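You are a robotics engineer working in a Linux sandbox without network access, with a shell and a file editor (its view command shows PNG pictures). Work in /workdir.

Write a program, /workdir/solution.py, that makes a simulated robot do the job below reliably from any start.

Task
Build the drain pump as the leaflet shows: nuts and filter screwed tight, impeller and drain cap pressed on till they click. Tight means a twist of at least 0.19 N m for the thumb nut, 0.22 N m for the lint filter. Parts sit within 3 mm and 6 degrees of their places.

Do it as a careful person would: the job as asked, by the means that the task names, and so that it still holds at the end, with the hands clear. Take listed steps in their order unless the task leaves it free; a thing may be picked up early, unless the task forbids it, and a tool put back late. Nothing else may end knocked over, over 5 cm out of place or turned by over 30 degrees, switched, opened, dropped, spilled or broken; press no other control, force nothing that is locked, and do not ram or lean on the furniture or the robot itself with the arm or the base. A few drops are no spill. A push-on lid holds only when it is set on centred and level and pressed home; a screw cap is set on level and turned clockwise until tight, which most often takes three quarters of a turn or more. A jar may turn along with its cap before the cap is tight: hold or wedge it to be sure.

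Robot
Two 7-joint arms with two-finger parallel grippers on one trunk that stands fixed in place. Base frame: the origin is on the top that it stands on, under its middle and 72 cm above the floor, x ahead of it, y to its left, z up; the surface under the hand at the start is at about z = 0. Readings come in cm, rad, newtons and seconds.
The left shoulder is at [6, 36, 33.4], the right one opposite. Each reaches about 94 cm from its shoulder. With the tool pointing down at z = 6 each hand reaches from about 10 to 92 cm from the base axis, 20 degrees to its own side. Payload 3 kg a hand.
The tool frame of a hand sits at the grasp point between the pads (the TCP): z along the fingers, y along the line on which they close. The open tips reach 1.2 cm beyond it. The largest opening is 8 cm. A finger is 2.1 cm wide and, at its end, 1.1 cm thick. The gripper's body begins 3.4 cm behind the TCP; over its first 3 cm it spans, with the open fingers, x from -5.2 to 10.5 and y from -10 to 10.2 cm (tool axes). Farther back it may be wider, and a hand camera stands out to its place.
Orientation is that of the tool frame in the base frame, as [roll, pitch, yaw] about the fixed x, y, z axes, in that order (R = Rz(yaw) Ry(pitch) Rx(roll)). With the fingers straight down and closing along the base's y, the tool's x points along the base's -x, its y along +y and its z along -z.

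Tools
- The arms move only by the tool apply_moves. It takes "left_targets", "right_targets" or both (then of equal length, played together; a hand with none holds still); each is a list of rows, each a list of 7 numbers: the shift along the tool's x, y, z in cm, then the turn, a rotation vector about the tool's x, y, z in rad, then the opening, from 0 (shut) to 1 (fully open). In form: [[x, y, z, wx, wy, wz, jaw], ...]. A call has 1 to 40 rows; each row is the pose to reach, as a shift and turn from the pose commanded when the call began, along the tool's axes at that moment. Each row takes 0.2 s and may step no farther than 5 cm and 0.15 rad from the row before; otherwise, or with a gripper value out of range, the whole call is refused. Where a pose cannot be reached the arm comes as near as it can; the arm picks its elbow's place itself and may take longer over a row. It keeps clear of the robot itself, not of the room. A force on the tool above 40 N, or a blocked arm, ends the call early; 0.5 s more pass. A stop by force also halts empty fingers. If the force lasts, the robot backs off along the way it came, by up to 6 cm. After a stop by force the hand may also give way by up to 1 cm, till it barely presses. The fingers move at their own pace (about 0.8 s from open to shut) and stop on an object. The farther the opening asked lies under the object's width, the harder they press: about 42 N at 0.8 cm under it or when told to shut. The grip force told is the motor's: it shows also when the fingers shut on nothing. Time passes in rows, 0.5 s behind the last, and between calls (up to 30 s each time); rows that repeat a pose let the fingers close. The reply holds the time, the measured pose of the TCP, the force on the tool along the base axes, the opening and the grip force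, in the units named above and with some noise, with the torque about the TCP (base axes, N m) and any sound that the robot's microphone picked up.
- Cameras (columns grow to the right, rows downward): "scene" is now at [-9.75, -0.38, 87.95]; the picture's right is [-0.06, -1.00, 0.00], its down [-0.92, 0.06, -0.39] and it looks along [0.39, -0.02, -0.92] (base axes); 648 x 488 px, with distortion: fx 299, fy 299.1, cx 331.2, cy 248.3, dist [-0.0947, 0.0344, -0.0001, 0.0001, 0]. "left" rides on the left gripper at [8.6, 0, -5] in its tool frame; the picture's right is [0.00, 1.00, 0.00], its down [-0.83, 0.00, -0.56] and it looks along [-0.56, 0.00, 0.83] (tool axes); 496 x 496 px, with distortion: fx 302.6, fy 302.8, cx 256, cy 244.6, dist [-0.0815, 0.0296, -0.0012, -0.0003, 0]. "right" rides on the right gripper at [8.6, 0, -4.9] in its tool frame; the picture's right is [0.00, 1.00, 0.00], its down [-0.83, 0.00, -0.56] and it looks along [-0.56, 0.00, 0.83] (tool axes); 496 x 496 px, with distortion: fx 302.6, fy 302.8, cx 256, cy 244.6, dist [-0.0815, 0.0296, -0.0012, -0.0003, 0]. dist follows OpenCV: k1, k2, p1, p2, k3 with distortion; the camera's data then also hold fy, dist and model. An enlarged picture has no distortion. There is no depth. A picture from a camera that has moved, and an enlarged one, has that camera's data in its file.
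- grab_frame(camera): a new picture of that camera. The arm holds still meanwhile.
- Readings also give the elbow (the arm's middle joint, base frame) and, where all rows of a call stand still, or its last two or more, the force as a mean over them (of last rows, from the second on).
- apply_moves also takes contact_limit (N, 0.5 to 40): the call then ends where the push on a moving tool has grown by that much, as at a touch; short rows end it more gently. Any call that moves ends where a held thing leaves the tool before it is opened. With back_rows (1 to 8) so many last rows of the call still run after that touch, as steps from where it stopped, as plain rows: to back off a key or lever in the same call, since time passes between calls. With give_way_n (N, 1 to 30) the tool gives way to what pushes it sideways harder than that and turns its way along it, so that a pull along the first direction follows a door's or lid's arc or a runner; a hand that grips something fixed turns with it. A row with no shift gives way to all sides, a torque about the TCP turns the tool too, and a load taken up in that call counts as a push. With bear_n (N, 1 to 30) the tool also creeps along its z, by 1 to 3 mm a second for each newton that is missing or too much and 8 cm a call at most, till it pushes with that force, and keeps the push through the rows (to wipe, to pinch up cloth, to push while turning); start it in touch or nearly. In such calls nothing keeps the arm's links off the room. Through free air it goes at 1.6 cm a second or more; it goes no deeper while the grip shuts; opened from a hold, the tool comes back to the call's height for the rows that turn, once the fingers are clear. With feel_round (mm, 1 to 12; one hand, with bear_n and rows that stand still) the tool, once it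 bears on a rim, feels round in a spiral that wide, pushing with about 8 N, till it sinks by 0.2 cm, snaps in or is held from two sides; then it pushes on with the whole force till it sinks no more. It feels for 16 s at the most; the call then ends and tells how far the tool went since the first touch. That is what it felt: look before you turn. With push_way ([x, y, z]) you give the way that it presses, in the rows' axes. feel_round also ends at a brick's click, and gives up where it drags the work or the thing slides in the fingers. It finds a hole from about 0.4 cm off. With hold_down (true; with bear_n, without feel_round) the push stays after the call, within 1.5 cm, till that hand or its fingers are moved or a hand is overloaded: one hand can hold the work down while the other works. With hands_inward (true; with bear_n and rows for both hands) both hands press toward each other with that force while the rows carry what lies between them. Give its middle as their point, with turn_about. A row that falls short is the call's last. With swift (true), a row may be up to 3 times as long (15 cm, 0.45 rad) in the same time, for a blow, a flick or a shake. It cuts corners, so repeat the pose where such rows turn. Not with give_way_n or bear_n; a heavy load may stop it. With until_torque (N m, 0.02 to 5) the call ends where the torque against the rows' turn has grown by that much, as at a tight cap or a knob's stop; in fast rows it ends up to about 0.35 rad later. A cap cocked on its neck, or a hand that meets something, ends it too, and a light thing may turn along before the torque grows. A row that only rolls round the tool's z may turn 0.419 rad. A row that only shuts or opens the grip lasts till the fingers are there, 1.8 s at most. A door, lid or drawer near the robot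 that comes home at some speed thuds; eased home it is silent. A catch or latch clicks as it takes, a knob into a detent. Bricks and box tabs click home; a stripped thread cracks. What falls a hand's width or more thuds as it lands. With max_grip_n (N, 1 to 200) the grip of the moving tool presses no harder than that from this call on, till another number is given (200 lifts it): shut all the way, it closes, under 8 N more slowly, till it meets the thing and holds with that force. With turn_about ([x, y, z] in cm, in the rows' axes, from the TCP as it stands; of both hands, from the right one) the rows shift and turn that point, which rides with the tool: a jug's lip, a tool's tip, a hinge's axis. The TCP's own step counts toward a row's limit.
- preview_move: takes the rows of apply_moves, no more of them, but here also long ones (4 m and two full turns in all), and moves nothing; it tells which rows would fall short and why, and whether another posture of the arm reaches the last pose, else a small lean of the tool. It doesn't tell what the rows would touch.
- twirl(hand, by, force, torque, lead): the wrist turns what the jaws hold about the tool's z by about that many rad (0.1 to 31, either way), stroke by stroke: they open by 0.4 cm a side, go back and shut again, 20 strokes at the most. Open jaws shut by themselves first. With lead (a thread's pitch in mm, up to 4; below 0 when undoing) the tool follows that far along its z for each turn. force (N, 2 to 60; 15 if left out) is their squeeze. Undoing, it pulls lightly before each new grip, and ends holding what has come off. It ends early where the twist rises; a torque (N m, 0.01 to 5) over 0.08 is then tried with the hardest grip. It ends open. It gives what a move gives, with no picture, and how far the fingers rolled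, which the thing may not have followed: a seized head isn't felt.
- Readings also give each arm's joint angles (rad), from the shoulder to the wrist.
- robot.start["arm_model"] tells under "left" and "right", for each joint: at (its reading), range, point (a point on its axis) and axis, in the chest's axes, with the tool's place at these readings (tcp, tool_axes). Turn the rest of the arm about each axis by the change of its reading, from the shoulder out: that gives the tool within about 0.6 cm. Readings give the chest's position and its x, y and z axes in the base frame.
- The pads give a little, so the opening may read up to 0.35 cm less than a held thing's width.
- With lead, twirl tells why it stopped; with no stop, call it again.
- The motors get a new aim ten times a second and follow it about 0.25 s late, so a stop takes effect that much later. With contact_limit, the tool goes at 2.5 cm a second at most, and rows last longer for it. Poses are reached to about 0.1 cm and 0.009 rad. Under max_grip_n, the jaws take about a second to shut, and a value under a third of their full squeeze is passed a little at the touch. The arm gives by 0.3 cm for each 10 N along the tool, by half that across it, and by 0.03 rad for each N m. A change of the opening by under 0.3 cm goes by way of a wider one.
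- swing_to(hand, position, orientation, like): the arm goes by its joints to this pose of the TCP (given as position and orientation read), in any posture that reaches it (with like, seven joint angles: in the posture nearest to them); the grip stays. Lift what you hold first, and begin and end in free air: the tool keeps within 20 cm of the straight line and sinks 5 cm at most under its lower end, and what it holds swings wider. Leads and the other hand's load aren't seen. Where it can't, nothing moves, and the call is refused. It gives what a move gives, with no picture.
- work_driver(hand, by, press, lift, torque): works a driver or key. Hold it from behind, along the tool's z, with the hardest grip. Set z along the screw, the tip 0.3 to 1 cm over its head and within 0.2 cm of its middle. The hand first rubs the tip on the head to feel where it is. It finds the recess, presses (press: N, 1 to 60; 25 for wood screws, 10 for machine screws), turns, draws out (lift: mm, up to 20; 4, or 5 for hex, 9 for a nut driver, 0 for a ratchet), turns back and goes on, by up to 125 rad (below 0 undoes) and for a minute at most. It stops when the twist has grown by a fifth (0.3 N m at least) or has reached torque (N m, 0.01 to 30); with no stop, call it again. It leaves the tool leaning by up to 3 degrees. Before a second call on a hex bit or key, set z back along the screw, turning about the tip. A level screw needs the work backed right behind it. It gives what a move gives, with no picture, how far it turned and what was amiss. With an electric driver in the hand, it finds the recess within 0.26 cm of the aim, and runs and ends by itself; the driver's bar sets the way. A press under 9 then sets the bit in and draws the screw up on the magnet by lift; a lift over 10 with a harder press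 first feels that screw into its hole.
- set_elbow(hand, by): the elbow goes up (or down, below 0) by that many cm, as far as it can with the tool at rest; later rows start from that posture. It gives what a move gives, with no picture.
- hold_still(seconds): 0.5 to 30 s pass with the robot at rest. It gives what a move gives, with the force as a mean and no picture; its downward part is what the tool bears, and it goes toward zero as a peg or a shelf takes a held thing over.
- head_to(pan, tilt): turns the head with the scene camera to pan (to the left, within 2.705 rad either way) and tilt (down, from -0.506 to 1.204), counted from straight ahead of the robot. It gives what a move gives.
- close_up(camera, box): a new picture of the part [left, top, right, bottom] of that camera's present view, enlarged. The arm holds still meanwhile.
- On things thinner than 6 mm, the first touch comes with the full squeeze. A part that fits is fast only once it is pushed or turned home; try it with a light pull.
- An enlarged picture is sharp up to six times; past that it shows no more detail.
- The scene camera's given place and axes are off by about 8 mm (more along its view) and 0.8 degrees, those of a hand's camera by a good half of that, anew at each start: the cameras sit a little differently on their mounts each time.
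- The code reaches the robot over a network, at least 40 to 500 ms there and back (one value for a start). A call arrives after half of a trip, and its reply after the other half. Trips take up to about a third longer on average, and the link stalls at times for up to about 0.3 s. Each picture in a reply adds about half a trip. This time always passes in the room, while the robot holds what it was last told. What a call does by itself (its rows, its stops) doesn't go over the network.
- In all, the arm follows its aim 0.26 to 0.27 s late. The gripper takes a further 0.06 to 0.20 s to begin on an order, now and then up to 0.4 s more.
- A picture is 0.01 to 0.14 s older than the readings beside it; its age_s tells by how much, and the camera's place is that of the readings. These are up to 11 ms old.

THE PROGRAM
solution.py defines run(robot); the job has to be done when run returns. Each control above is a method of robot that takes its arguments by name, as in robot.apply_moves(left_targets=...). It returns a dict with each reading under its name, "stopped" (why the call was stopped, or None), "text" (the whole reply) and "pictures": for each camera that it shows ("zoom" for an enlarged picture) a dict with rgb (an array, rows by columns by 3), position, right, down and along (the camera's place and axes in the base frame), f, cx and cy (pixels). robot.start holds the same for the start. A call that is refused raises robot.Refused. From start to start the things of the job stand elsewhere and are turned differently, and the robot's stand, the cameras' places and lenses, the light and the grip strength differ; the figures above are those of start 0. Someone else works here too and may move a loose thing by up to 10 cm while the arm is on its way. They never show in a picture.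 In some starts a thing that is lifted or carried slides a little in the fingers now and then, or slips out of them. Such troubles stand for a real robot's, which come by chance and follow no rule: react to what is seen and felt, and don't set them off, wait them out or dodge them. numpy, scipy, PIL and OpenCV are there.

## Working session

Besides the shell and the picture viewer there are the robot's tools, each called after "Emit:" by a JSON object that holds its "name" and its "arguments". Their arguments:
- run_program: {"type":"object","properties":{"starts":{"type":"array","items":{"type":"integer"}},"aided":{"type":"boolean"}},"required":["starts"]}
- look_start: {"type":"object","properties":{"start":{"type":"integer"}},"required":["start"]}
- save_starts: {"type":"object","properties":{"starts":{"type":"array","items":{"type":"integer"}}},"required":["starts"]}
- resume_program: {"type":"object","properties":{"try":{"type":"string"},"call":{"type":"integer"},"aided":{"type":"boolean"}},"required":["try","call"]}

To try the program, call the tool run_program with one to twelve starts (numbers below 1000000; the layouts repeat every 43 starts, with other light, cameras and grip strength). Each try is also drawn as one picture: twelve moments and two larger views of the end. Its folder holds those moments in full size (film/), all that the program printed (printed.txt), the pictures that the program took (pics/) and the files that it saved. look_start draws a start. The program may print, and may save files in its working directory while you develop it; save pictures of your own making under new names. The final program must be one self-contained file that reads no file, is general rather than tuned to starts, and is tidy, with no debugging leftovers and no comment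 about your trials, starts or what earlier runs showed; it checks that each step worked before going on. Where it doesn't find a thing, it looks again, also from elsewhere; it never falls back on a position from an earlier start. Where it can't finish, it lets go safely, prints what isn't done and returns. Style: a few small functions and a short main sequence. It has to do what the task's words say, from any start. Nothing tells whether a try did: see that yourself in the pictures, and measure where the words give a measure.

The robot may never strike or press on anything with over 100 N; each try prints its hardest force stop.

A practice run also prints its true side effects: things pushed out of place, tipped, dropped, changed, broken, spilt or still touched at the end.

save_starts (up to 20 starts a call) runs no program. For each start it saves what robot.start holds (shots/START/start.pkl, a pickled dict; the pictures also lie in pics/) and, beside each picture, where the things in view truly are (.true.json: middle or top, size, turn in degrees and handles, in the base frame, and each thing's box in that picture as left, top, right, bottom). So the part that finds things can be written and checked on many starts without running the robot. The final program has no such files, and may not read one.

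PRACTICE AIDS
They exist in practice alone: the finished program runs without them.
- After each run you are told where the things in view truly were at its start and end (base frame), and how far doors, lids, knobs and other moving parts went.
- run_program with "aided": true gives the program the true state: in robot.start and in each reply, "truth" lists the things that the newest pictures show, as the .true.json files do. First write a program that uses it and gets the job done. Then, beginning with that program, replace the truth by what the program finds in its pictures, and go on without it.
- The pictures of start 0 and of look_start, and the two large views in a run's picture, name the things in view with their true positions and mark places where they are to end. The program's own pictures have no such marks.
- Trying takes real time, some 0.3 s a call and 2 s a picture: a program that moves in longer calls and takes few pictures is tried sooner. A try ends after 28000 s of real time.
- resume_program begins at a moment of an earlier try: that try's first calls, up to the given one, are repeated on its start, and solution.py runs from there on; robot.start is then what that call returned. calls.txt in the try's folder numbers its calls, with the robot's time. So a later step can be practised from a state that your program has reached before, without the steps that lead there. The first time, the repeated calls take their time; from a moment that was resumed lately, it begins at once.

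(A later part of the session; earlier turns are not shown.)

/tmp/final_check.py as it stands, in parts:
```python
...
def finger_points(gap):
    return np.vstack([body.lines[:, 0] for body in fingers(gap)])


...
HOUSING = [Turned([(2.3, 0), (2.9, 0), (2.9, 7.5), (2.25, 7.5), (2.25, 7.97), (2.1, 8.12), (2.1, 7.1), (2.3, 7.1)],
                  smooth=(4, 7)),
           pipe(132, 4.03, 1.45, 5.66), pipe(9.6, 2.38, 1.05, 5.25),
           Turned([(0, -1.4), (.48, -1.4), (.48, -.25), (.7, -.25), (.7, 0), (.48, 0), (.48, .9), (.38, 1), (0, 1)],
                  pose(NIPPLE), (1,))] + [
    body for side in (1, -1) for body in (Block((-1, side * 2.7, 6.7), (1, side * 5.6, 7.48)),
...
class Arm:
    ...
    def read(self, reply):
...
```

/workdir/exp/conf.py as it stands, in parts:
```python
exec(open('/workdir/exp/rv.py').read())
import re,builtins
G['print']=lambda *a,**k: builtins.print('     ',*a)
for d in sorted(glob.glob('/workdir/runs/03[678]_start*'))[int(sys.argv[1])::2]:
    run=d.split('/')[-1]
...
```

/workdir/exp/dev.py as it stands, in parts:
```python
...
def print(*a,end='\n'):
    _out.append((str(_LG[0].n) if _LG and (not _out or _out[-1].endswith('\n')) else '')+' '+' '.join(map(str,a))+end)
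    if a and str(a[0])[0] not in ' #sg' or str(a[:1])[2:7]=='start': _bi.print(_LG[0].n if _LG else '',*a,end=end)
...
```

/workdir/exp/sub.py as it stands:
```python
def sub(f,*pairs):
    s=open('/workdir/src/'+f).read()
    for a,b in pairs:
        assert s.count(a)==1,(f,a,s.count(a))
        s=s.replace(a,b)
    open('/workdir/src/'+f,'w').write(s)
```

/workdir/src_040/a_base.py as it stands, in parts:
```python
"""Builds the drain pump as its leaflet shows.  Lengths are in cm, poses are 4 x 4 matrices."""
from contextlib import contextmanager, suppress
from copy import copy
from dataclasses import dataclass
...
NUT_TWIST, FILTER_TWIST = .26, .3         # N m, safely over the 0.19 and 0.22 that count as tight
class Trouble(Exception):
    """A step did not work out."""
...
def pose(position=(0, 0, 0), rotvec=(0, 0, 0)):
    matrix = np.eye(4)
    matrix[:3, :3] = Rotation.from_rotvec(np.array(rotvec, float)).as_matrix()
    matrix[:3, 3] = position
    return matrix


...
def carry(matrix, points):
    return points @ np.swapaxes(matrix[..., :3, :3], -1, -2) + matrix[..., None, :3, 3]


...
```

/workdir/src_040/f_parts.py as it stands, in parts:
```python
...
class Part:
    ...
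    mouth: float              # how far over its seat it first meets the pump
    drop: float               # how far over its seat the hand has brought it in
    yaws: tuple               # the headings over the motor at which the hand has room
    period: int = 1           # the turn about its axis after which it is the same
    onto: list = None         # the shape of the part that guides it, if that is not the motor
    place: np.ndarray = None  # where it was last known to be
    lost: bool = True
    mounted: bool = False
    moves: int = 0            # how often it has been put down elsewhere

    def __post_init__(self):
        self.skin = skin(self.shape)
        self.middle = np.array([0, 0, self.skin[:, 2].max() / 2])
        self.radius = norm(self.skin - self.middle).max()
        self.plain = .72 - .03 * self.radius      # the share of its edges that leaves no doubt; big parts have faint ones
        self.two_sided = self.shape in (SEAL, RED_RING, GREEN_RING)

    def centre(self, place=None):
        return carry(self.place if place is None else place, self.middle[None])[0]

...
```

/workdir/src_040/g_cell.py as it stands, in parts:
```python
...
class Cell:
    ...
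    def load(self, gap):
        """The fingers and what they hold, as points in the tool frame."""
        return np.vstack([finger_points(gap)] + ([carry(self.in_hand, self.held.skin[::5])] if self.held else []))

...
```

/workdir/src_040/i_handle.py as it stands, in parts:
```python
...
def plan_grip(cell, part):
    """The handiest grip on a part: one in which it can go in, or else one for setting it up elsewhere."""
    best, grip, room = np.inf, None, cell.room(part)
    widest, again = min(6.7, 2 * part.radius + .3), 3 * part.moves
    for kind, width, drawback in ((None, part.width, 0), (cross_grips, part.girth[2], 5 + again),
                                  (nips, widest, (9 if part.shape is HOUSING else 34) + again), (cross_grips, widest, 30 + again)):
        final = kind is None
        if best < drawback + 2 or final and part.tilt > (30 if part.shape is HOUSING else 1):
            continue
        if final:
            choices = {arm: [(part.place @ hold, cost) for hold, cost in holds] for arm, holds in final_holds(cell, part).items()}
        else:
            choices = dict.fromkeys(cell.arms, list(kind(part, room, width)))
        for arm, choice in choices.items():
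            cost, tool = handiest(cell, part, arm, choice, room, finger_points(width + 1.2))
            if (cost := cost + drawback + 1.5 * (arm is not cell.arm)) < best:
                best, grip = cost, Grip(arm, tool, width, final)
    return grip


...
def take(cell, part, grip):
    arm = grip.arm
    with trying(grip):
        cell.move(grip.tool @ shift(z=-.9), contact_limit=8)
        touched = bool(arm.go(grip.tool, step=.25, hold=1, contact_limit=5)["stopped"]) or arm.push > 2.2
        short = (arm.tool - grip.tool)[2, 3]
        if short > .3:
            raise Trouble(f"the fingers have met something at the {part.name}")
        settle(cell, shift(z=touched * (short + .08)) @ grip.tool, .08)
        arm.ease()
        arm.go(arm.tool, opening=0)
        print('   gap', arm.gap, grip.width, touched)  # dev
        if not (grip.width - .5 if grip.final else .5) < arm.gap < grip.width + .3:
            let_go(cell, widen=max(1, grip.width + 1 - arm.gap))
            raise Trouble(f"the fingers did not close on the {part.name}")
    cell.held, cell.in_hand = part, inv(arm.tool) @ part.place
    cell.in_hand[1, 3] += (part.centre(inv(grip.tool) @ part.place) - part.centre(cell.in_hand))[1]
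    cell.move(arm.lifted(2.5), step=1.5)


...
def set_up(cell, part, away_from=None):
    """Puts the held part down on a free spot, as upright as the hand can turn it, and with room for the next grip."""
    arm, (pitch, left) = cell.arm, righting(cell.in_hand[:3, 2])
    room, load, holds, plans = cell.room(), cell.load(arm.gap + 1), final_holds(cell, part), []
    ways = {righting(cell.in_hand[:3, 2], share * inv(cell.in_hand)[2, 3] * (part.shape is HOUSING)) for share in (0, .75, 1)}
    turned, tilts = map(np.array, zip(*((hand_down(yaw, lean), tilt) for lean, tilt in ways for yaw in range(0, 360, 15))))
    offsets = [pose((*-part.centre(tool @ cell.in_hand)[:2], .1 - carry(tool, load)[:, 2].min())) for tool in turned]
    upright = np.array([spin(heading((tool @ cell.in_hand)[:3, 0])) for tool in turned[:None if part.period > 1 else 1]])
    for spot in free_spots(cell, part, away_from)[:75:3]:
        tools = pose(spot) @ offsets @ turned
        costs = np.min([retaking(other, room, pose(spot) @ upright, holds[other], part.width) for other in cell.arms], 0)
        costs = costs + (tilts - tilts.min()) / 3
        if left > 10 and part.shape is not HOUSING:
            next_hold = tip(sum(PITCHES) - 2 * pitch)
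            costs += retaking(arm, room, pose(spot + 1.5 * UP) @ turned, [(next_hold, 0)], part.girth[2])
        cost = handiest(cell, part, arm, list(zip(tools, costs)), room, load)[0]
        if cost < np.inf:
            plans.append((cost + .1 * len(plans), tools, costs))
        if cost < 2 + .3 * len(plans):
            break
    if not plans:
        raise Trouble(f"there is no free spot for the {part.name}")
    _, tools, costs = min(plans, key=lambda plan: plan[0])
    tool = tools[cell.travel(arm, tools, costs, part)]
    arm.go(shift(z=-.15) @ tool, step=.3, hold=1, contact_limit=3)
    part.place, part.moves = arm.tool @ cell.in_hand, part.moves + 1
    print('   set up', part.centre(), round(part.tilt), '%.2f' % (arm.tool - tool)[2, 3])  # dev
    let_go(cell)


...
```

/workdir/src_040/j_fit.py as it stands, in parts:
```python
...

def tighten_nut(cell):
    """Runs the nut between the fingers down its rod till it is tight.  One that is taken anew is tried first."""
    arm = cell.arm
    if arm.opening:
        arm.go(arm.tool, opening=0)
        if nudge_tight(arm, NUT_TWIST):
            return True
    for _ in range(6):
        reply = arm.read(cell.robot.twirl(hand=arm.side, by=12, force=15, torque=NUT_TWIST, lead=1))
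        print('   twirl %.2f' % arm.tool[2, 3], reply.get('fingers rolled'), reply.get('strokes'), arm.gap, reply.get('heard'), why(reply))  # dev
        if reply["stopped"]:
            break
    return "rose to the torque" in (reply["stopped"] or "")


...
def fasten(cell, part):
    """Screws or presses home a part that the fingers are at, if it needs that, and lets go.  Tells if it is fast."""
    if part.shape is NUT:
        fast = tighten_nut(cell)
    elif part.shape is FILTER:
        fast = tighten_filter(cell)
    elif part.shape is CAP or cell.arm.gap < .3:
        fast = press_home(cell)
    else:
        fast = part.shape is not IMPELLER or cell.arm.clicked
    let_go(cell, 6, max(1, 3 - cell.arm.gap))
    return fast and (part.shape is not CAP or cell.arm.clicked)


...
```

```bash
cd /workdir && python3 - <<'E'
import pickle,glob,re,numpy as np
for d in ['032_start105','032_start95','032_start98','033_start147','036_start32','038_start131','041_start319','041_start328','041_start320']:
    L=[e for e in pickle.load(open(f'runs/{d}/log.pkl','rb'))[1:] if e[0]!='note']
    g={s:np.percentile([r[s+'_grip_force'] for n,k,r in L if s+'_grip_force' in r],98) for s in('left','right')}
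    out=[]; nud=[]
    for i,(n,k,r) in enumerate(L):
        s='left' if 'left_targets' in k else 'right'
        if n=='apply_moves' and 'stopped' in r and abs(k[s+'_targets'][-1][5]-.03)<1e-6 and r[s+'_finger_gap']>2: nud.append(abs(r[s+'_moment'][2])); ns=s; continue
        if nud: out.append('N%s(%d,%.2f)'%(ns[0],len(nud),max(nud))); nud=[]
        if n=='twirl': t=r['stopped'] or ''; out.append(k['hand'][0]+':'+('OK' if 'rose' in t else t[-8:-4] if t else '-')+'/%d'%r['strokes'])
    print(d,g,' '.join(out))
E
```

```text
032_start105 {'left': np.float64(23.3), 'right': np.float64(23.4)} r:-/6 r:-/6 r:-/5 r:0.24/3 r:OK/5 r:-/5 r:-/6 r:0.21/7 r:-/5 r:-/7 r:OK/8
032_start95 {'left': np.float64(21.5), 'right': np.float64(21.126)} l:-/5 l:-/5 l:-/5 l:OK/5 l:-/6 l:-/5 l:0.19/6 l:-/5 l:-/5 l:OK/4 l:-/8 l:-/7 l:OK/5
032_start98 {'left': np.float64(0.20199999999999818), 'right': np.float64(21.3)} r:-/6 r:-/5 r:-/5 r:OK/4 r:-/5 r:-/5 r:0.21/8 r:0.22/4 r:OK/6
033_start147 {'left': np.float64(23.4), 'right': np.float64(23.3)} l:-/5 l:-/6 l:-/6 l:0.23/4 Nl(9,0.29) r:-/5 r:-/5 r:-/5 r:OK/8 Nr(9,0.32)
036_start32 {'left': np.float64(30.4), 'right': np.float64(30.072)} l:-/5 l:-/6 l:-/6 l:OK/6 l:-/5 l:-/5 l:0.23/7 Nl(11,0.17) l:OK/5 Nl(11,0.28)
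038_start131 {'left': np.float64(21.3), 'right': np.float64(21.3)} l:-/5 l:-/6 l:-/5 l:OK/4 r:-/5 r:-/5 r:0.21/8 Nr(14,0.17) r:OK/2 Nr(9,0.28)
041_start319 {'left': np.float64(23.3), 'right': np.float64(23.408)} l:-/5 l:-/5 l:-/5 l:OK/5 r:-/5 r:-/5 r:0.23/7 Nr(14,0.12) r:-/5 r:0.23/4 Nr(14,0.21) r:-/5 r:0.23/4 Nr(14,0.19) r:-/5 r:-/5 r:-/5 r:-/5 r:-/6 r:-/6 Nr(14,0.24) Nr(11,0.28)
041_start328 {'left': np.float64(24.3), 'right': np.float64(24.4)} r:-/6 r:-/6 r:-/5 r:-/5 r:-/6 r:OK/3 l:-/6 l:-/6 l:-/7 l:OK/6 Nl(5,0.29)
041_start320 {'left': np.float64(43.6), 'right': np.float64(44.586000000000006)} r:-/5 r:-/6 r:-/6 r:OK/4 r:-/5 r:-/6 r:-/8 r:-/5 r:-/5 r:-/5 Nr(1,0.29) Nr(2,0.27)
```

```bash
cd /workdir && cat > /tmp/e4.py <<'E'
exec(open('/workdir/exp/sub.py').read())
sub('a_base.py',('from contextlib import contextmanager, suppress\n','import re\nfrom contextlib import contextmanager, suppress\n'))
sub('f_parts.py',('''    moves: int = 0            # how often it has been put down elsewhere
''','''    moves: int = 0            # how often it has been put down elsewhere
    strains: int = 0          # how often the fingers have slid round it at a twist that counts as tight
'''))
sub('j_fit.py',
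('def tighten_nut(cell):','def tighten_nut(cell, nut):'),
('''    return "rose to the torque" in (reply["stopped"] or "")
''','''    stop = reply["stopped"] or ""
    nut.strains += any(float(twist) > .8 * NUT_TWIST for twist in re.findall(r"at about ([\\d.]+) N m", stop))
    return "rose to the torque" in stop or nut.strains > 1
'''),
('fast = tighten_nut(cell)','fast = tighten_nut(cell, part)'))
sub('i_handle.py',
('''    offsets = [pose((*-part.centre(tool @ cell.in_hand)[:2], .1 - carry(tool, load)[:, 2].min())) for tool in turned]
''','''    rises = np.maximum(.1 - carry(turned, load)[..., 2].min(1), .22 - carry(turned, finger_points(arm.gap))[..., 2].min(1))
    offsets = [pose((*-part.centre(tool @ cell.in_hand)[:2], rise)) for tool, rise in zip(turned, rises)]
'''),
('''raise Trouble(f"the fingers have met something at the {part.name}")''','''raise Trouble(f"the fingers do not get down to the {part.name}")'''),
('''    widest, again = min(6.7, 2 * part.radius + .3), 3 * part.moves
    for kind, width, drawback in ((None, part.width, 0), (cross_grips, part.girth[2], 5 + again),
                                  (nips, widest, (9 if part.shape is HOUSING else 34) + again), (cross_grips, widest, 30 + again)):
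        final = kind is None
''','''    widest = min(6.7, 2 * part.radius + .3)
    for kind, width, drawback in ((None, part.width, 0), (cross_grips, part.girth[2], 5),
                                  (nips, widest, 9 if part.shape is HOUSING else 34), (cross_grips, widest, 30)):
        final, drawback = kind is None, drawback + 3 * part.moves * bool(kind)
'''))
E
python3 /tmp/e4.py && python3 exp/final.py /tmp/final_check.py && diff final_039.py /tmp/final_check.py; timeout 400 ./fk.sh "19" "42" 60 | cut -c1-170
```

```text
unused def run
unused arg edges eye
undefined set()
lines 1727 longest 130 over130 0
1a2
> import re
687a689
>     strains: int = 0          # how often the fingers have slid round it at a twist that counts as tight
1167c1169,1174
< def righting(axis):
---
> def leans(height):
>     """How far the hand can lean either way with its pads at a height over the table."""
>     return PITCHES + np.clip(height - 2, 0, 2.4) * np.array([-5.5, 8])
> 
> 
> def righting(axis, height=0):
1169c1176
<     pitch = np.clip(np.degrees(np.arctan2(axis[0], -axis[2])), *PITCHES)
---
>     pitch = np.clip(np.degrees(np.arctan2(axis[0], -axis[2])), *leans(height))
1172a1180,1190
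> def roomy(tools, costs, room, pads):
>     """The best of some tool poses that leave the fingers room, also of those that keep away from the arms' feet."""
>     points, off_foot = carry(tools, pads), norm(abs(tools[:, :2, 3]) - (6, 36)).clip(0, 18)
>     for margin, tightness in (.5, 0), (.25, 1):
>         clear = room.above(points, margin).min(1, initial=1) > .08
>         if clear.any():
>             return [(tools[best], costs[best] + tightness)
>                     for best in {np.where(clear, costs - pull * off_foot, np.inf).argmin() for pull in (0, 2, 8)}]
>     return []
> 
> 
1194,1201c1212,1244
<         tools, costs = tools[fitting], costs[fitting]
<         points, off_foot = carry(tools, pads), norm(abs(tools[:, :2, 3]) - (6, 36)).clip(0, 18)
<         for margin, tightness in (.5, 0), (.25, 1):
<             clear = room.above(points, margin).min(1, initial=1) > .08
<             if clear.any():
<                 for best in {np.where(clear, costs - pull * off_foot, np.inf).argmin() for pull in (0, 2, 8)}:
<                     yield tools[best], costs[best] + tightness
<                 break
---
>         yield from roomy(tools[fitting], costs[fitting], room, pads)
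> 
> 
> def facing_sides(points, width):
>     """The spots at which the pads find two sides that face each other, on some points in the tool frame.
> 
>     Each comes with how far from the pads' middles they touch.
>     """
>     for across in np.arange(points[:, 0].min() + .4, points[:, 0].max() - .3, .4):
>         aside = abs(points[:, 0] - across)
>         path = points[aside < 1.25]
>         for depth in np.arange(path[:, 2].min() - .4, (points[:, 2] + 1.1 * (aside > 4)).min() + 2.9, .4):
>             x, y, z = (path[path[:, 2] < depth + 1.45] - (across, 0, depth)).T
>             sides = [(z > -.6) & (abs(y - end) < .08) for end in (y.min(), y.max())]
>             if 1 < np.ptp(y) < width and all(side.any() for side in sides):
>                 one, other = (np.array([x[side].mean(), z[side].mean() - .2]) for side in sides)
>                 if max(norm(one), norm(other), 1.4 * norm(one - other)) < .7:
>                     yield (across, (y.min() + y.max()) / 2, depth), norm(one) + norm(other)
> 
> 
> def nips(part, room, width):
>     """Like cross_grips, but on any rim, pipe or ear of the part that has two sides facing each other."""
>     body, pads = carry(part.place, part.skin), finger_points(width + 1.2)
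>     for yaw, pitch in product(heading(part.place[:3, 2]) + np.arange(0, 360, 15), np.linspace(*leans(np.ptp(body[:, 2])), 11)):
>         facing, found = pose(part.centre()) @ hand_down(yaw, pitch), []
>         for spot, off in facing_sides(carry(inv(facing), body), width):
>             tool = facing @ pose(spot)
>             low, high = leans(tool[2, 3] - body[:, 2].min())
>             if low - 1 < pitch < high + 1:
>                 righted, left = righting(part.place[:3, 2] @ tool[:3, :3], (inv(part.place) @ tool)[2, 3])
>                 found.append((tool, left / 4 + (abs(pitch) + abs(righted)) / 80 + off + .2 * norm(np.array(spot))))
>         if found:
>             yield from roomy(*map(np.array, zip(*found)), room, pads)
1207,1208c1250,1253
<     for final, width, drawback in ((True, part.width, 0), (False, part.girth[2], 5 + 3 * part.moves),
<                                    (False, min(6.7, 2 * part.radius + .3), 30)):
---
>     widest = min(6.7, 2 * part.radius + .3)
>     for kind, width, drawback in ((None, part.width, 0), (cross_grips, part.girth[2], 5),
>                                   (nips, widest, 9 if part.shape is HOUSING else 34), (cross_grips, widest, 30)):
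>         final, drawback = kind is None, drawback + 3 * part.moves * bool(kind)
1214c1259
<             choices = dict.fromkeys(cell.arms, list(cross_grips(part, room, width)))
---
>             choices = dict.fromkeys(cell.arms, list(kind(part, room, width)))
1300c1345
<             raise Trouble(f"the fingers have met something at the {part.name}")
---
>             raise Trouble(f"the fingers do not get down to the {part.name}")
1308c1353
<     cell.in_hand[1, 3] -= carry(cell.in_hand, part.middle[None])[0, 1]
---
>     cell.in_hand[1, 3] += (part.centre(inv(grip.tool) @ part.place) - part.centre(cell.in_hand))[1]
1313c1358,1359
<     arm, cell.held = cell.arm, None
---
>     """Opens the fingers and lifts the hand; from under the housing's ears it draws back first."""
>     arm, part, cell.held = cell.arm, cell.held, None
1315a1362,1363
>     if part and part.shape is HOUSING:
>         cell.check(arm.go(cell.before(arm.tool, part), step=1.5))
1345,1346c1393,1396
<     turned = np.array([hand_down(yaw, pitch) for yaw in range(0, 360, 15)])
<     offsets = [pose((*-part.centre(tool @ cell.in_hand)[:2], .1 - carry(tool, load)[:, 2].min())) for tool in turned]
---
>     ways = {righting(cell.in_hand[:3, 2], share * inv(cell.in_hand)[2, 3] * (part.shape is HOUSING)) for share in (0, .75, 1)}
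>     turned, tilts = map(np.array, zip(*((hand_down(yaw, lean), tilt) for lean, tilt in ways for yaw in range(0, 360, 15))))
>     rises = np.maximum(.1 - carry(turned, load)[..., 2].min(1), .22 - carry(turned, finger_points(arm.gap))[..., 2].min(1))
>     offsets = [pose((*-part.centre(tool @ cell.in_hand)[:2], rise)) for tool, rise in zip(turned, rises)]
1351c1401,1402
<         if left > 10:
---
>         costs = costs + (tilts - tilts.min()) / 3
>         if left > 10 and part.shape is not HOUSING:
1353,1354c1404,1405
<             costs = costs + retaking(arm, room, pose(spot + 1.5 * UP) @ turned, [(next_hold, 0)], part.girth[2])
<         cost = handiest(cell, part, arm, list(zip(tools, costs + np.zeros(len(tools)))), room, load)[0]
---
>             costs += retaking(arm, room, pose(spot + 1.5 * UP) @ turned, [(next_hold, 0)], part.girth[2])
>         cost = handiest(cell, part, arm, list(zip(tools, costs)), room, load)[0]
1370c1421
<     for _ in range(6):
---
>     while part.moves < 10:
1376c1427
<     raise Trouble(f"the {part.name} does not stand up")
---
>     raise Missing(f"the {part.name} does not stand up")
1440a1492,1501
> def caught(cell, free_push):
>     """Tries with a light pull whether the held part has caught in a thread; if it has, the hand goes back."""
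>     arm, start = cell.arm, cell.arm.tool
>     cell.check(arm.go(shift(z=.35 + .03 * arm.push) @ start, step=.2, hold=4), touch=True)
>     if arm.push > free_push - 2.2:
>         return False
>     arm.go(start, step=.2, hold=1)
>     return True
> 
> 
1443c1504
<     arm = cell.arm
---
>     arm, slack = cell.arm, .33 if part.shape is NUT else .15      # a nut stops wherever its thread happens to take
1445c1506
<         seat, arm.clicked = line_up(cell, part), False
---
>         seat, arm.clicked, free_push = line_up(cell, part), False, arm.push
1454c1515,1516
<             if height < max(part.drop + .15, .3) and norm(aside) < (.2 if part.shape is RED_RING else .6):
---
>             inside = height < max(part.drop + slack, .3) and norm(aside) < (.2 if part.shape is RED_RING else .6)
>             if inside or part.shape in (NUT, FILTER) and caught(cell, free_push):
1514c1576
< def tighten_nut(cell):
---
> def tighten_nut(cell, nut):
1525c1587,1589
<     return "rose to the torque" in (reply["stopped"] or "")
---
>     stop = reply["stopped"] or ""
>     nut.strains += any(float(twist) > .8 * NUT_TWIST for twist in re.findall(r"at about ([\d.]+) N m", stop))
>     return "rose to the torque" in stop or nut.strains > 1
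1560c1624
<         fast = tighten_nut(cell)
---
>         fast = tighten_nut(cell, part)
1639c1703
<     for attempt in range(3):
---
>     for attempt in range(4):
1640a1705,1708
>             if attempt > 1 and cell.held:
>                 cell.arm.go(shift(z=-cell.arm.tool[2, 3]) @ cell.arm.tool, step=1, contact_limit=4)
>                 cell.held.place = cell.arm.tool @ cell.in_hand
>                 let_go(cell, 6)
      1 layout 19
      1 rotor: in, +0.0 mm from its seat
      1 bearing: in, +0.0 mm from its seat
      1 impeller: pressed on, but no click was heard, +0.0 mm from its seat
      1 red seal: in, +0.0 mm from its seat
      1 housing: in, +0.0 mm from its seat
      1 left nut: tight, +0.0 mm from its seat
      1 right nut: tight, +0.0 mm from its seat
      1 left nut: tight, +0.0 mm from its seat
      1 filter: tight, +0.0 mm from its seat
      1 drain cap: clicked home, +0.0 mm from its seat
      1 The pump is built.
      1 calls 529 clock 670.3042005421848 real 180 cpu 172
      1  relays ['[32.   26.    1.75] 0 -0.15', '[38.   -6.    2.75] 113 -0.15', '[38.   -6.    2.15] 0 -0.15', '[40.   -6.    1.94] 0 -0.15', '[ 36.   -10.     4.55] 0 -
      1 layout 42
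      1 rotor: in, +0.0 mm from its seat
      1 bearing: in, +0.0 mm from its seat
      1 impeller: pressed on, but no click was heard, +0.0 mm from its seat
      1 red seal: in, +0.0 mm from its seat
      1 housing: in, +0.0 mm from its seat
      1 left nut: tight, +0.0 mm from its seat
      1 right nut: tight, +0.0 mm from its seat
      1 left nut: tight, +0.0 mm from its seat
      1 filter: tight, +0.0 mm from its seat
      1 drain cap: clicked home, +0.0 mm from its seat
      1 The pump is built.
      1 calls 415 clock 509.58859811281116 real 85 cpu 85
      1  relays ['[ 34.   -16.     5.28] 6 -0.15']
```

```bash
cd /workdir && python3 exp/final.py solution.py && cp solution.py final_042.py && rm -rf src_042 && cp -r src src_042 && python3 -c "import ast;ast.parse(open('solution.py').read())" && grep -nE "open\(|pickle|# dev|checkpoint|truth" solution.py
```

```text
unused def run
unused arg edges eye
undefined set()
lines 1727 longest 130 over130 0
```

Emit:
{"name": "run_program", "arguments": {"starts": [301,302,304,305,308,310,330,333]}}

```text
start 301: the program ran to its end; ended at 1878 s after 694 calls; force stops 0; side effects: none; picture: runs/042_start301/film.png
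truly, at the start (base frame, cm): magnet rotor middle [13.2, 13.9, 3.5], turned 20.0 degrees; brass bearing middle [42.6, 31.7, 0.8], turned -57.0 degrees; shaft seal middle [14.2, -8.1, 1.0], turned -148.0 degrees; red housing seal middle [28.5, 23.5, 2.0], turned -90.0 degrees; pump housing middle [33.3, -14.0, 5.1], turned -90.0 degrees; green filter seal middle [35.9, 27.0, 2.0], turned -90.0 degrees; thumb nut middle [29.9, -25.1, 2.2], turned -75.0 degrees; thumb nut middle [23.1, -32.9, 1.2], turned -40.0 degrees; impeller middle [14.0, -1.7, 1.6], turned -77.0 degrees; lint filter middle [19.1, -24.0, 4.6], turned -49.0 degrees; drain cap middle [42.0, 0.6, 0.9], turned 94.0 degrees; pump leaflet middle [56.1, -6.4, 13.3], turned -93.0 degrees; pump motor middle [26.7, 2.0, 8.7], turned -90.0 degrees; blue work board middle [27.5, 2.0, 1.0], turned -90.0 degrees
truly, at the end (base frame, cm): brass bearing middle [25.4, 2.0, 7.4], turned 38.0 degrees; pump housing middle [25.6, 2.1, 11.6], turned -90.0 degrees; thumb nut middle [25.3, -2.5, 16.3], turned -77.0 degrees; thumb nut middle [25.3, 6.7, 16.3], turned -120.0 degrees; lint filter middle [25.3, 2.1, 15.5], turned -120.0 degrees; drain cap middle [22.0, -1.2, 11.9], turned 117.0 degrees
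truly, parts that move: door lever turns from 0 (shut) to 40 (open) degrees: -0 at the start, -0 to -0 on the way, -0 at the end
rotor: in, +0.4 mm from its seat
bearing: in, +0.7 mm from its seat
shaft seal: in, +0.4 mm from its seat
impeller: clicked home, +0.9 mm from its seat
red seal: in, +0.2 mm from its seat
Trying again: the housing is not where it was just seen
housing: in, +0.0 mm from its seat
left nut: tight, -0.6 mm from its seat
right nut: tight, -0.6 mm from its seat
left nut: tight, -0.2 mm from its seat
green seal: in, -0.0 mm from its seat
filter: tight, +0.5 mm from its seat
drain cap: clicked home, +0.3 mm from its seat
The pump is built.

start 302: the program ran to its end; ended at 1304 s after 574 calls; force stops 0; side effects: none; picture: runs/042_start302/film.png
truly, at the start (base frame, cm): magnet rotor middle [27.8, -6.4, 4.5], turned -141.0 degrees; brass bearing middle [18.4, 6.1, 0.8], turned -108.0 degrees; shaft seal middle [18.9, 23.9, 0.5], turned -71.0 degrees; red housing seal middle [33.5, 33.5, 2.0], turned -90.0 degrees; pump housing middle [38.2, -4.0, 5.1], turned -90.0 degrees; green filter seal middle [40.9, 37.0, 2.0], turned -90.0 degrees; thumb nut middle [30.0, 0.1, 2.2], turned 71.0 degrees; thumb nut middle [19.1, -1.6, 1.2], turned 121.0 degrees; impeller middle [21.7, 11.6, 2.0], turned 5.0 degrees; lint filter middle [38.8, -17.1, 4.6], turned -19.0 degrees; drain cap middle [26.9, -21.5, 1.0], turned -135.0 degrees; pump leaflet middle [60.7, 2.1, 13.3], turned -90.0 degrees; pump motor middle [31.7, 12.0, 8.7], turned -90.0 degrees
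truly, at the end (base frame, cm): pump housing middle [30.6, 12.0, 11.6], turned -89.0 degrees; thumb nut middle [30.4, 7.4, 16.3], turned 100.0 degrees; thumb nut middle [30.4, 16.6, 16.3], turned 35.0 degrees; lint filter middle [30.3, 12.0, 15.5], turned 1.0 degrees; drain cap middle [27.0, 8.7, 11.9], turned -30.0 degrees
rotor: in, +0.2 mm from its seat
bearing: in, +0.7 mm from its seat
shaft seal: in, +0.1 mm from its seat
impeller: clicked home, +0.6 mm from its seat
red seal: in, +0.3 mm from its seat
housing: in, -0.3 mm from its seat
left nut: tight, -0.5 mm from its seat
right nut: tight, -0.2 mm from its seat
left nut: tight, -0.2 mm from its seat
green seal: in, -0.6 mm from its seat
filter: tight, +0.1 mm from its seat
drain cap: clicked home, -0.0 mm from its seat
The pump is built.

start 304: the program ran to its end; ended at 1309 s after 557 calls; force stops 0; side effects: none; picture: runs/042_start304/film.png
truly, at the start (base frame, cm): magnet rotor middle [41.1, -6.0, 4.5], turned 34.0 degrees; brass bearing middle [27.4, 13.2, 1.8], turned -174.0 degrees; shaft seal middle [40.8, 8.1, 1.5], turned 94.0 degrees; red housing seal middle [33.5, 23.5, 2.0], turned -90.0 degrees; pump housing middle [40.9, -18.5, 5.1], turned -94.0 degrees; green filter seal middle [40.9, 27.0, 2.0], turned -90.0 degrees; thumb nut middle [18.0, -16.1, 1.2], turned 120.0 degrees; thumb nut middle [31.2, -12.9, 2.2], turned -40.0 degrees; impeller middle [17.2, 14.6, 1.0], turned -148.0 degrees; lint filter middle [28.6, -34.2, 2.8], turned -13.0 degrees; drain cap middle [15.6, -4.3, 1.0], turned -169.0 degrees; pump leaflet middle [58.2, -11.7, 13.3], turned -90.0 degrees
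truly, at the end (base frame, cm): pump housing middle [30.6, 2.0, 11.6], turned -91.0 degrees; thumb nut middle [30.4, -2.6, 16.3], turned 140.0 degrees; thumb nut middle [30.4, 6.6, 16.3], turned -87.0 degrees; lint filter middle [30.4, 2.0, 15.5], turned -59.0 degrees; drain cap middle [27.0, -1.3, 11.9], turned 112.0 degrees
truly, parts that move: door lever turns from 0 (shut) to 40 (open) degrees: -0 at the start, -0 to -0 on the way, -0 at the end
rotor: in, +0.7 mm from its seat
bearing: in, +0.2 mm from its seat
shaft seal: in, +0.9 mm from its seat
impeller: clicked home, +1.3 mm from its seat
red seal: in, +0.8 mm from its seat
housing: in, +0.7 mm from its seat
left nut: tight, -0.1 mm from its seat
right nut: tight, +0.1 mm from its seat
left nut: tight, -0.3 mm from its seat
green seal: in, -0.2 mm from its seat
filter: tight, +0.5 mm from its seat
drain cap: clicked home, +0.1 mm from its seat
The pump is built.

start 305: the program ran to its end; ended at 1539 s after 554 calls; force stops 0; side effects: none; picture: runs/042_start305/film.png
truly, at the start (base frame, cm): magnet rotor middle [43.7, -10.9, 4.5], turned -11.0 degrees; brass bearing middle [18.9, -9.4, 1.2], turned 164.0 degrees; shaft seal middle [33.1, 33.5, 0.5], turned -79.0 degrees; red housing seal middle [33.5, 18.5, 2.0], turned -90.0 degrees; pump housing middle [37.0, -25.7, 5.1], turned 1.0 degrees; green filter seal middle [40.9, 22.0, 2.0], turned -90.0 degrees; thumb nut middle [17.4, -16.1, 1.2], turned -134.0 degrees; thumb nut middle [18.4, 8.0, 1.2], turned -80.0 degrees; impeller middle [19.0, 17.3, 1.6], turned 64.0 degrees; lint filter middle [27.2, -38.6, 3.6], turned -46.0 degrees; drain cap middle [27.3, -19.8, 2.0], turned -3.0 degrees; pump leaflet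 middle [56.9, -2.9, 13.3], turned -90.0 degrees; pump motor middle [31.7, -3.0, 8.7], turned -90.0 degrees; blue work board middle [32.5, -3.0, 1.0], turned -90.0 degrees
truly, at the end (base frame, cm): magnet rotor middle [30.1, -2.8, 6.7], turned 13.0 degrees; pump housing middle [30.3, -2.8, 11.7], turned -91.0 degrees; green filter seal middle [30.1, -2.6, 15.3], turned -27.0 degrees; thumb nut middle [30.2, 1.8, 16.3], turned 136.0 degrees; thumb nut middle [30.1, -7.4, 16.3], turned -39.0 degrees; lint filter middle [30.1, -2.7, 15.5], turned -119.0 degrees; drain cap middle [26.7, -6.0, 11.9], turned -125.0 degrees
truly, parts that move: door lever turns from 0 (shut) to 40 (open) degrees: -0 at the start, -0 to -0 on the way, -0 at the end
rotor: in, +0.3 mm from its seat
bearing: in, +0.6 mm from its seat
shaft seal: in, +0.5 mm from its seat
impeller: clicked home, +0.7 mm from its seat
red seal: in, +0.3 mm from its seat
housing: in, +0.5 mm from its seat
left nut: tight, -0.2 mm from its seat
right nut: tight, -0.2 mm from its seat
left nut: tight, -0.3 mm from its seat
green seal: in, -0.1 mm from its seat
filter: tight, +0.9 mm from its seat
drain cap: clicked home, +0.3 mm from its seat
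The pump is built.

start 308: the program ran to its end; ended at 1416 s after 558 calls; force stops 0; side effects: none; picture: runs/042_start308/film.png
truly, at the start (base frame, cm): magnet rotor middle [15.4, -15.1, 4.5], turned 59.0 degrees; brass bearing middle [16.3, 10.0, 1.8], turned 73.0 degrees; shaft seal middle [16.9, -0.9, 1.5], turned 173.0 degrees; red housing seal middle [28.5, 18.5, 2.0], turned -90.0 degrees; pump housing middle [31.3, -23.4, 5.1], turned -115.0 degrees; green filter seal middle [35.9, 22.0, 2.0], turned -90.0 degrees; thumb nut middle [13.1, 2.8, 1.2], turned 88.0 degrees; thumb nut middle [28.8, -37.1, 1.2], turned -28.0 degrees; impeller middle [19.9, 20.6, 2.0], turned -170.0 degrees; lint filter middle [21.4, -36.8, 3.6], turned -70.0 degrees; drain cap middle [35.3, -9.1, 2.0], turned 23.0 degrees; pump leaflet middle [55.7, -0.2, 13.3], turned -93.0 degrees; pump motor middle [26.7, -3.0, 8.7], turned -90.0 degrees
truly, at the end (base frame, cm): pump housing middle [25.6, -2.9, 11.6], turned -90.0 degrees; green filter seal middle [25.3, -3.1, 15.3], turned -32.0 degrees; thumb nut middle [25.4, -7.6, 16.3], turned -148.0 degrees; thumb nut middle [25.4, 1.6, 16.3], turned -44.0 degrees; lint filter middle [25.3, -2.9, 15.5], turned -141.0 degrees; drain cap middle [22.0, -6.2, 11.9], turned -147.0 degrees
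truly, parts that move: door lever turns from 0 (shut) to 40 (open) degrees: -0 at the start, -0 to -0 on the way, -0 at the end
rotor: in, +0.3 mm from its seat
bearing: in, +0.6 mm from its seat
shaft seal: in, +0.3 mm from its seat
impeller: clicked home, +0.8 mm from its seat
red seal: in, +0.3 mm from its seat
housing: in, +0.2 mm from its seat
Trying again: the left arm finds no way there
Trying again: the left arm finds no way there
left nut: tight, -0.1 mm from its seat
right nut: tight, -0.4 mm from its seat
left nut: tight, -0.3 mm from its seat
green seal: in, +0.1 mm from its seat
filter: tight, +0.3 mm from its seat
drain cap: clicked home, -0.2 mm from its seat
The pump is built.

start 310: the program ran to its end; ended at 1467 s after 600 calls; force stops 0; side effects: none; picture: runs/042_start310/film.png
truly, at the start (base frame, cm): magnet rotor middle [46.0, 24.4, 3.5], turned -64.0 degrees; brass bearing middle [44.5, -12.0, 1.8], turned -62.0 degrees; shaft seal middle [15.9, 11.5, 0.5], turned 28.0 degrees; red housing seal middle [33.5, 13.5, 2.0], turned -90.0 degrees; pump housing middle [38.3, -24.0, 5.1], turned -90.0 degrees; green filter seal middle [40.9, 17.0, 2.0], turned -90.0 degrees; thumb nut middle [15.4, -14.3, 1.2], turned -44.0 degrees; thumb nut middle [12.7, -17.3, 1.3], turned 18.0 degrees; impeller middle [49.5, 17.2, 1.0], turned -110.0 degrees; lint filter middle [24.7, -38.3, 4.6], turned 145.0 degrees; drain cap middle [24.9, -25.7, 2.0], turned -165.0 degrees; pump leaflet middle [57.5, -8.0, 13.3], turned -90.0 degrees; pump motor middle [31.7, -8.0, 8.7], turned -90.0 degrees; blue work board middle [32.5, -8.0, 1.0], turned -90.0 degrees
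truly, at the end (base frame, cm): pump housing middle [30.5, -8.0, 11.6], turned -91.0 degrees; thumb nut middle [30.4, -3.4, 16.3], turned -96.0 degrees; thumb nut middle [30.3, -12.6, 16.3], turned -138.0 degrees; impeller middle [30.3, -8.0, 10.1], turned -149.0 degrees; lint filter middle [30.3, -8.0, 15.5], turned -52.0 degrees; drain cap middle [26.9, -11.3, 11.9], turned 54.0 degrees
truly, parts that move: door lever turns from 0 (shut) to 40 (open) degrees: -0 at the start, -0 to -0 on the way, -0 at the end
rotor: in, +0.2 mm from its seat
bearing: in, +0.3 mm from its seat
shaft seal: in, +0.2 mm from its seat
impeller: clicked home, +0.9 mm from its seat
red seal: in, -0.0 mm from its seat
housing: in, -0.1 mm from its seat
left nut: tight, -0.5 mm from its seat
right nut: tight, -0.4 mm from its seat
left nut: tight, -0.4 mm from its seat
green seal: in, -0.2 mm from its seat
Trying again: the filter slipped out of the fingers
filter: tight, +0.5 mm from its seat
drain cap: clicked home, +0.3 mm from its seat
The pump is built.

start 330: the program ran to its end; ended at 2830 s after 938 calls; force stops 2, the hardest at 40 N; side effects: none; picture: runs/042_start330/film.png
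truly, at the start (base frame, cm): magnet rotor middle [40.6, 7.6, 4.5], turned -61.0 degrees; brass bearing middle [42.8, 1.7, 1.8], turned 37.0 degrees; shaft seal middle [26.2, 30.0, 1.5], turned -21.0 degrees; red housing seal middle [33.5, 23.5, 2.0], turned -90.0 degrees; pump housing middle [34.1, -18.0, 5.1], turned -35.0 degrees; green filter seal middle [40.9, 27.0, 2.0], turned -90.0 degrees; thumb nut middle [15.9, 6.9, 1.2], turned -78.0 degrees; thumb nut middle [19.2, -7.5, 1.2], turned -54.0 degrees; impeller middle [22.6, 22.5, 2.0], turned -7.0 degrees; lint filter middle [16.7, -14.8, 3.6], turned -157.0 degrees; drain cap middle [21.6, -30.8, 0.9], turned 0.0 degrees; pump leaflet middle [60.1, 3.2, 13.3], turned -86.0 degrees; pump motor middle [31.7, 2.0, 8.7], turned -90.0 degrees; blue work board middle [32.5, 2.0, 1.0], turned -90.0 degrees
truly, at the end (base frame, cm): magnet rotor middle [30.4, 2.0, 6.7], turned -65.0 degrees; brass bearing middle [30.3, 2.0, 7.4], turned 176.0 degrees; pump housing middle [30.5, 2.0, 11.6], turned -91.0 degrees; green filter seal middle [30.3, 2.1, 15.3], turned -149.0 degrees; thumb nut middle [30.3, 6.6, 16.3], turned -158.0 degrees; thumb nut middle [30.3, -2.6, 16.3], turned -6.0 degrees; lint filter middle [30.2, 2.1, 15.5], turned -148.0 degrees; drain cap middle [21.6, -30.8, 0.9], turned 0.0 degrees
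truly, parts that move: door lever turns from 0 (shut) to 40 (open) degrees: -0 at the start, -0 to -0 on the way, -0 at the end
Trying again: the rotor is not where it was just seen
Trying again: the fingers did not close on the rotor
rotor: in, +0.4 mm from its seat
bearing: in, +0.7 mm from its seat
shaft seal: in, +0.4 mm from its seat
impeller: clicked home, +1.1 mm from its seat
red seal: in, +0.4 mm from its seat
housing: in, +0.0 mm from its seat
left nut: tight, -0.1 mm from its seat
right nut: tight, -0.3 mm from its seat
left nut: tight, -0.7 mm from its seat
green seal: in, -0.2 mm from its seat
filter: tight, +0.2 mm from its seat
Trying again: the fingers do not get down to the drain cap
Trying again: the fingers do not get down to the drain cap
Trying again: the fingers do not get down to the drain cap
Trying again: the fingers do not get down to the drain cap
Trying again: the fingers do not get down to the drain cap
Trying again: the fingers do not get down to the drain cap
Trying again: the fingers do not get down to the drain cap
Trying again: the fingers do not get down to the drain cap
Trying again: the fingers do not get down to the drain cap
Trying again: stopped in row 1 (right hand): the force on the tool passed its limit at 40 N (the readings are from after the stop); the commanded pose is now the measured one
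Trying again: the fingers do not get down to the drain cap
Trying again: the fingers do not get down to the drain cap
Stopped: the drain cap cannot be fitted.  Not done: drain cap

start 333: the program ran to its end; ended at 2086 s after 790 calls; force stops 0; side effects: none; picture: runs/042_start333/film.png
truly, at the start (base frame, cm): magnet rotor middle [39.6, 2.8, 4.5], turned -21.0 degrees; brass bearing middle [20.2, -23.2, 1.8], turned 179.0 degrees; shaft seal middle [36.0, 28.6, 1.1], turned -115.0 degrees; red housing seal middle [28.5, 18.5, 2.0], turned -90.0 degrees; pump housing middle [33.0, -26.0, 5.1], turned -73.0 degrees; green filter seal middle [35.9, 22.0, 2.0], turned -90.0 degrees; thumb nut middle [24.2, -38.1, 1.2], turned -147.0 degrees; thumb nut middle [30.8, -36.7, 1.2], turned 154.0 degrees; impeller middle [25.0, 29.0, 1.6], turned -41.0 degrees; lint filter middle [9.5, -15.2, 3.6], turned 120.0 degrees; drain cap middle [39.7, -16.2, 2.0], turned 161.0 degrees; pump leaflet middle [54.6, -2.8, 13.3], turned -88.0 degrees; pump motor middle [26.7, -3.0, 8.7], turned -90.0 degrees; blue work board middle [27.5, -3.0, 1.0], turned -90.0 degrees
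truly, at the end (base frame, cm): pump housing middle [25.3, -2.9, 11.6], turned -93.0 degrees; thumb nut middle [25.3, 1.7, 16.3], turned 93.0 degrees; thumb nut middle [24.9, -7.5, 16.3], turned 166.0 degrees; lint filter middle [25.1, -2.9, 15.5], turned 116.0 degrees; drain cap middle [21.6, -6.0, 11.9], turned 134.0 degrees
truly, parts that move: door lever turns from 0 (shut) to 40 (open) degrees: -0 at the start, -0 to -0 on the way, -0 at the end
rotor: in, +0.4 mm from its seat
Trying again: the bearing slipped out of the fingers
bearing: in, +0.7 mm from its seat
shaft seal: in, +0.3 mm from its seat
Trying again: the impeller slipped out of the fingers
Trying again: the impeller is not on the pump
impeller: clicked home, +1.0 mm from its seat
red seal: in, +0.1 mm from its seat
housing: in, +0.3 mm from its seat
left nut: tight, -0.5 mm from its seat
right nut: tight, -0.4 mm from its seat
left nut: tight, -0.4 mm from its seat
green seal: in, +0.2 mm from its seat
Trying again: the filter has slid between the fingers
filter: tight, +0.8 mm from its seat
drain cap: clicked home, +0.2 mm from its seat
The pump is built.
```

```bash
cd /workdir && cmp solution.py final_042.py; cd runs/042_start330 && fs=$(ls pics/*.png | sed 's/pics\///' | sort -n | tail -46 | sed 's/^/pics\//'); echo $fs | sed 's/pics\///g; s/_zoom.png//g'; python3 - $fs <<'E'
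import sys,json,numpy as np
np.set_printoptions(precision=1,suppress=True)
for f in sys.argv[1:]:
    d=json.load(open(f[:-3]+'json')); a,dn=np.array(d['along']),np.array(d['down']); x=-.56*a-.83*dn; z=.83*a-.56*dn
    tcp=np.array(d['position'])-8.6*x+4.95*z
    if tcp[2]<12: print(f[5:8],'tcp',tcp,'yaw %.0f pitch %.0f'%(np.degrees(np.arctan2(x[1],x[0])),np.degrees(np.arcsin(x[2]))),'f',d['f'],d.get('camera'))
E
tail -45 calls.txt | tr '\n' ';'; cat pics/$(ls pics | grep json | sort -n | tail -1)
```

```text
698 699 702 705 709 717 718 721 722 759 760 763 767 776 779 783 791 801 805 813 827 831 839 842 846 854 857 872 880 893 897 905 908 912 920 924 928 936 946 950 958 971 975 984 987 991
709 tcp [ 16.8 -14.6  10.3] yaw -157 pitch -0 f 607.8 None
767 tcp [ 22.8 -28.5   4.7] yaw -120 pitch 38 f 1101.5 None
783 tcp [ 22.5 -29.1   4.8] yaw 60 pitch -28 f 1055.6 None
805 tcp [ 22.8 -28.8   4.7] yaw -120 pitch 38 f 1100.7 None
831 tcp [ 22.6 -29.    5. ] yaw -120 pitch 29 f 1093.1 None
846 tcp [ 22.5 -29.    4.9] yaw 60 pitch -28 f 1066.1 None
872 tcp [ 23.1 -28.1   4.2] yaw -121 pitch 48 f 1101.5 None
897 tcp [ 22.8 -28.4   4.7] yaw -120 pitch 38 f 1100.7 None
912 tcp [ 22.2 -29.8   5. ] yaw 60 pitch -19 f 1056.2 None
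928 tcp [ 23.1 -27.9   4.3] yaw -119 pitch 48 f 1101.5 None
950 tcp [ 22.8 -28.7   4.7] yaw -120 pitch 38 f 1101.5 None
975 tcp [ 22.5 -29.    4.8] yaw 60 pitch -28 f 1063.4 None
991 tcp [ 22.5 -29.1   5.1] yaw -120 pitch 29 f 1100.7 None
894 2720.5 s swing_to;895 2721.6 s apply_moves;896 2721.7 s close_up;897 2732.6 s swing_to;898 2735.1 s swing_to;899 2737.5 s swing_to;900 2739.9 s swing_to;901 2741.0 s apply_moves;902 2743.9 s swing_to;903 2746.8 s swing_to;904 2748.9 s swing_to;905 2751.8 s swing_to;906 2753.6 s swing_to;907 2755.3 s swing_to;908 2756.4 s apply_moves;909 2756.6 s close_up;910 2767.6 s apply_moves;911 2769.0 s swing_to;912 2770.1 s apply_moves;913 2770.4 s close_up;914 2772.3 s apply_moves;915 2773.7 s apply_moves;916 2774.8 s apply_moves;917 2776.4 s apply_moves;918 2779.5 s swing_to;919 2781.3 s swing_to;920 2783.2 s apply_moves;921 2783.4 s close_up;922 2796.4 s swing_to;923 2797.5 s apply_moves;924 2797.7 s close_up;925 2808.7 s apply_moves;926 2810.1 s swing_to;927 2811.2 s apply_moves;928 2811.4 s close_up;929 2813.3 s apply_moves;930 2814.7 s apply_moves;931 2816.3 s apply_moves;932 2818.3 s swing_to;933 2820.2 s swing_to;934 2822.4 s swing_to;935 2824.7 s swing_to;936 2826.9 s swing_to;937 2829.2 s swing_to;938 2830.3 s apply_moves;{"position": [19.9, -33.54, 13.56], "right": [-0.8663, 0.4994, -0.0087], "down": [0.4968, 0.8633, 0.0899], "along": [0.0524, 0.0736, -0.9959], "f": 1100.7, "cx": 258.9, "cy": 50.0, "age_s": 0.101}
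```

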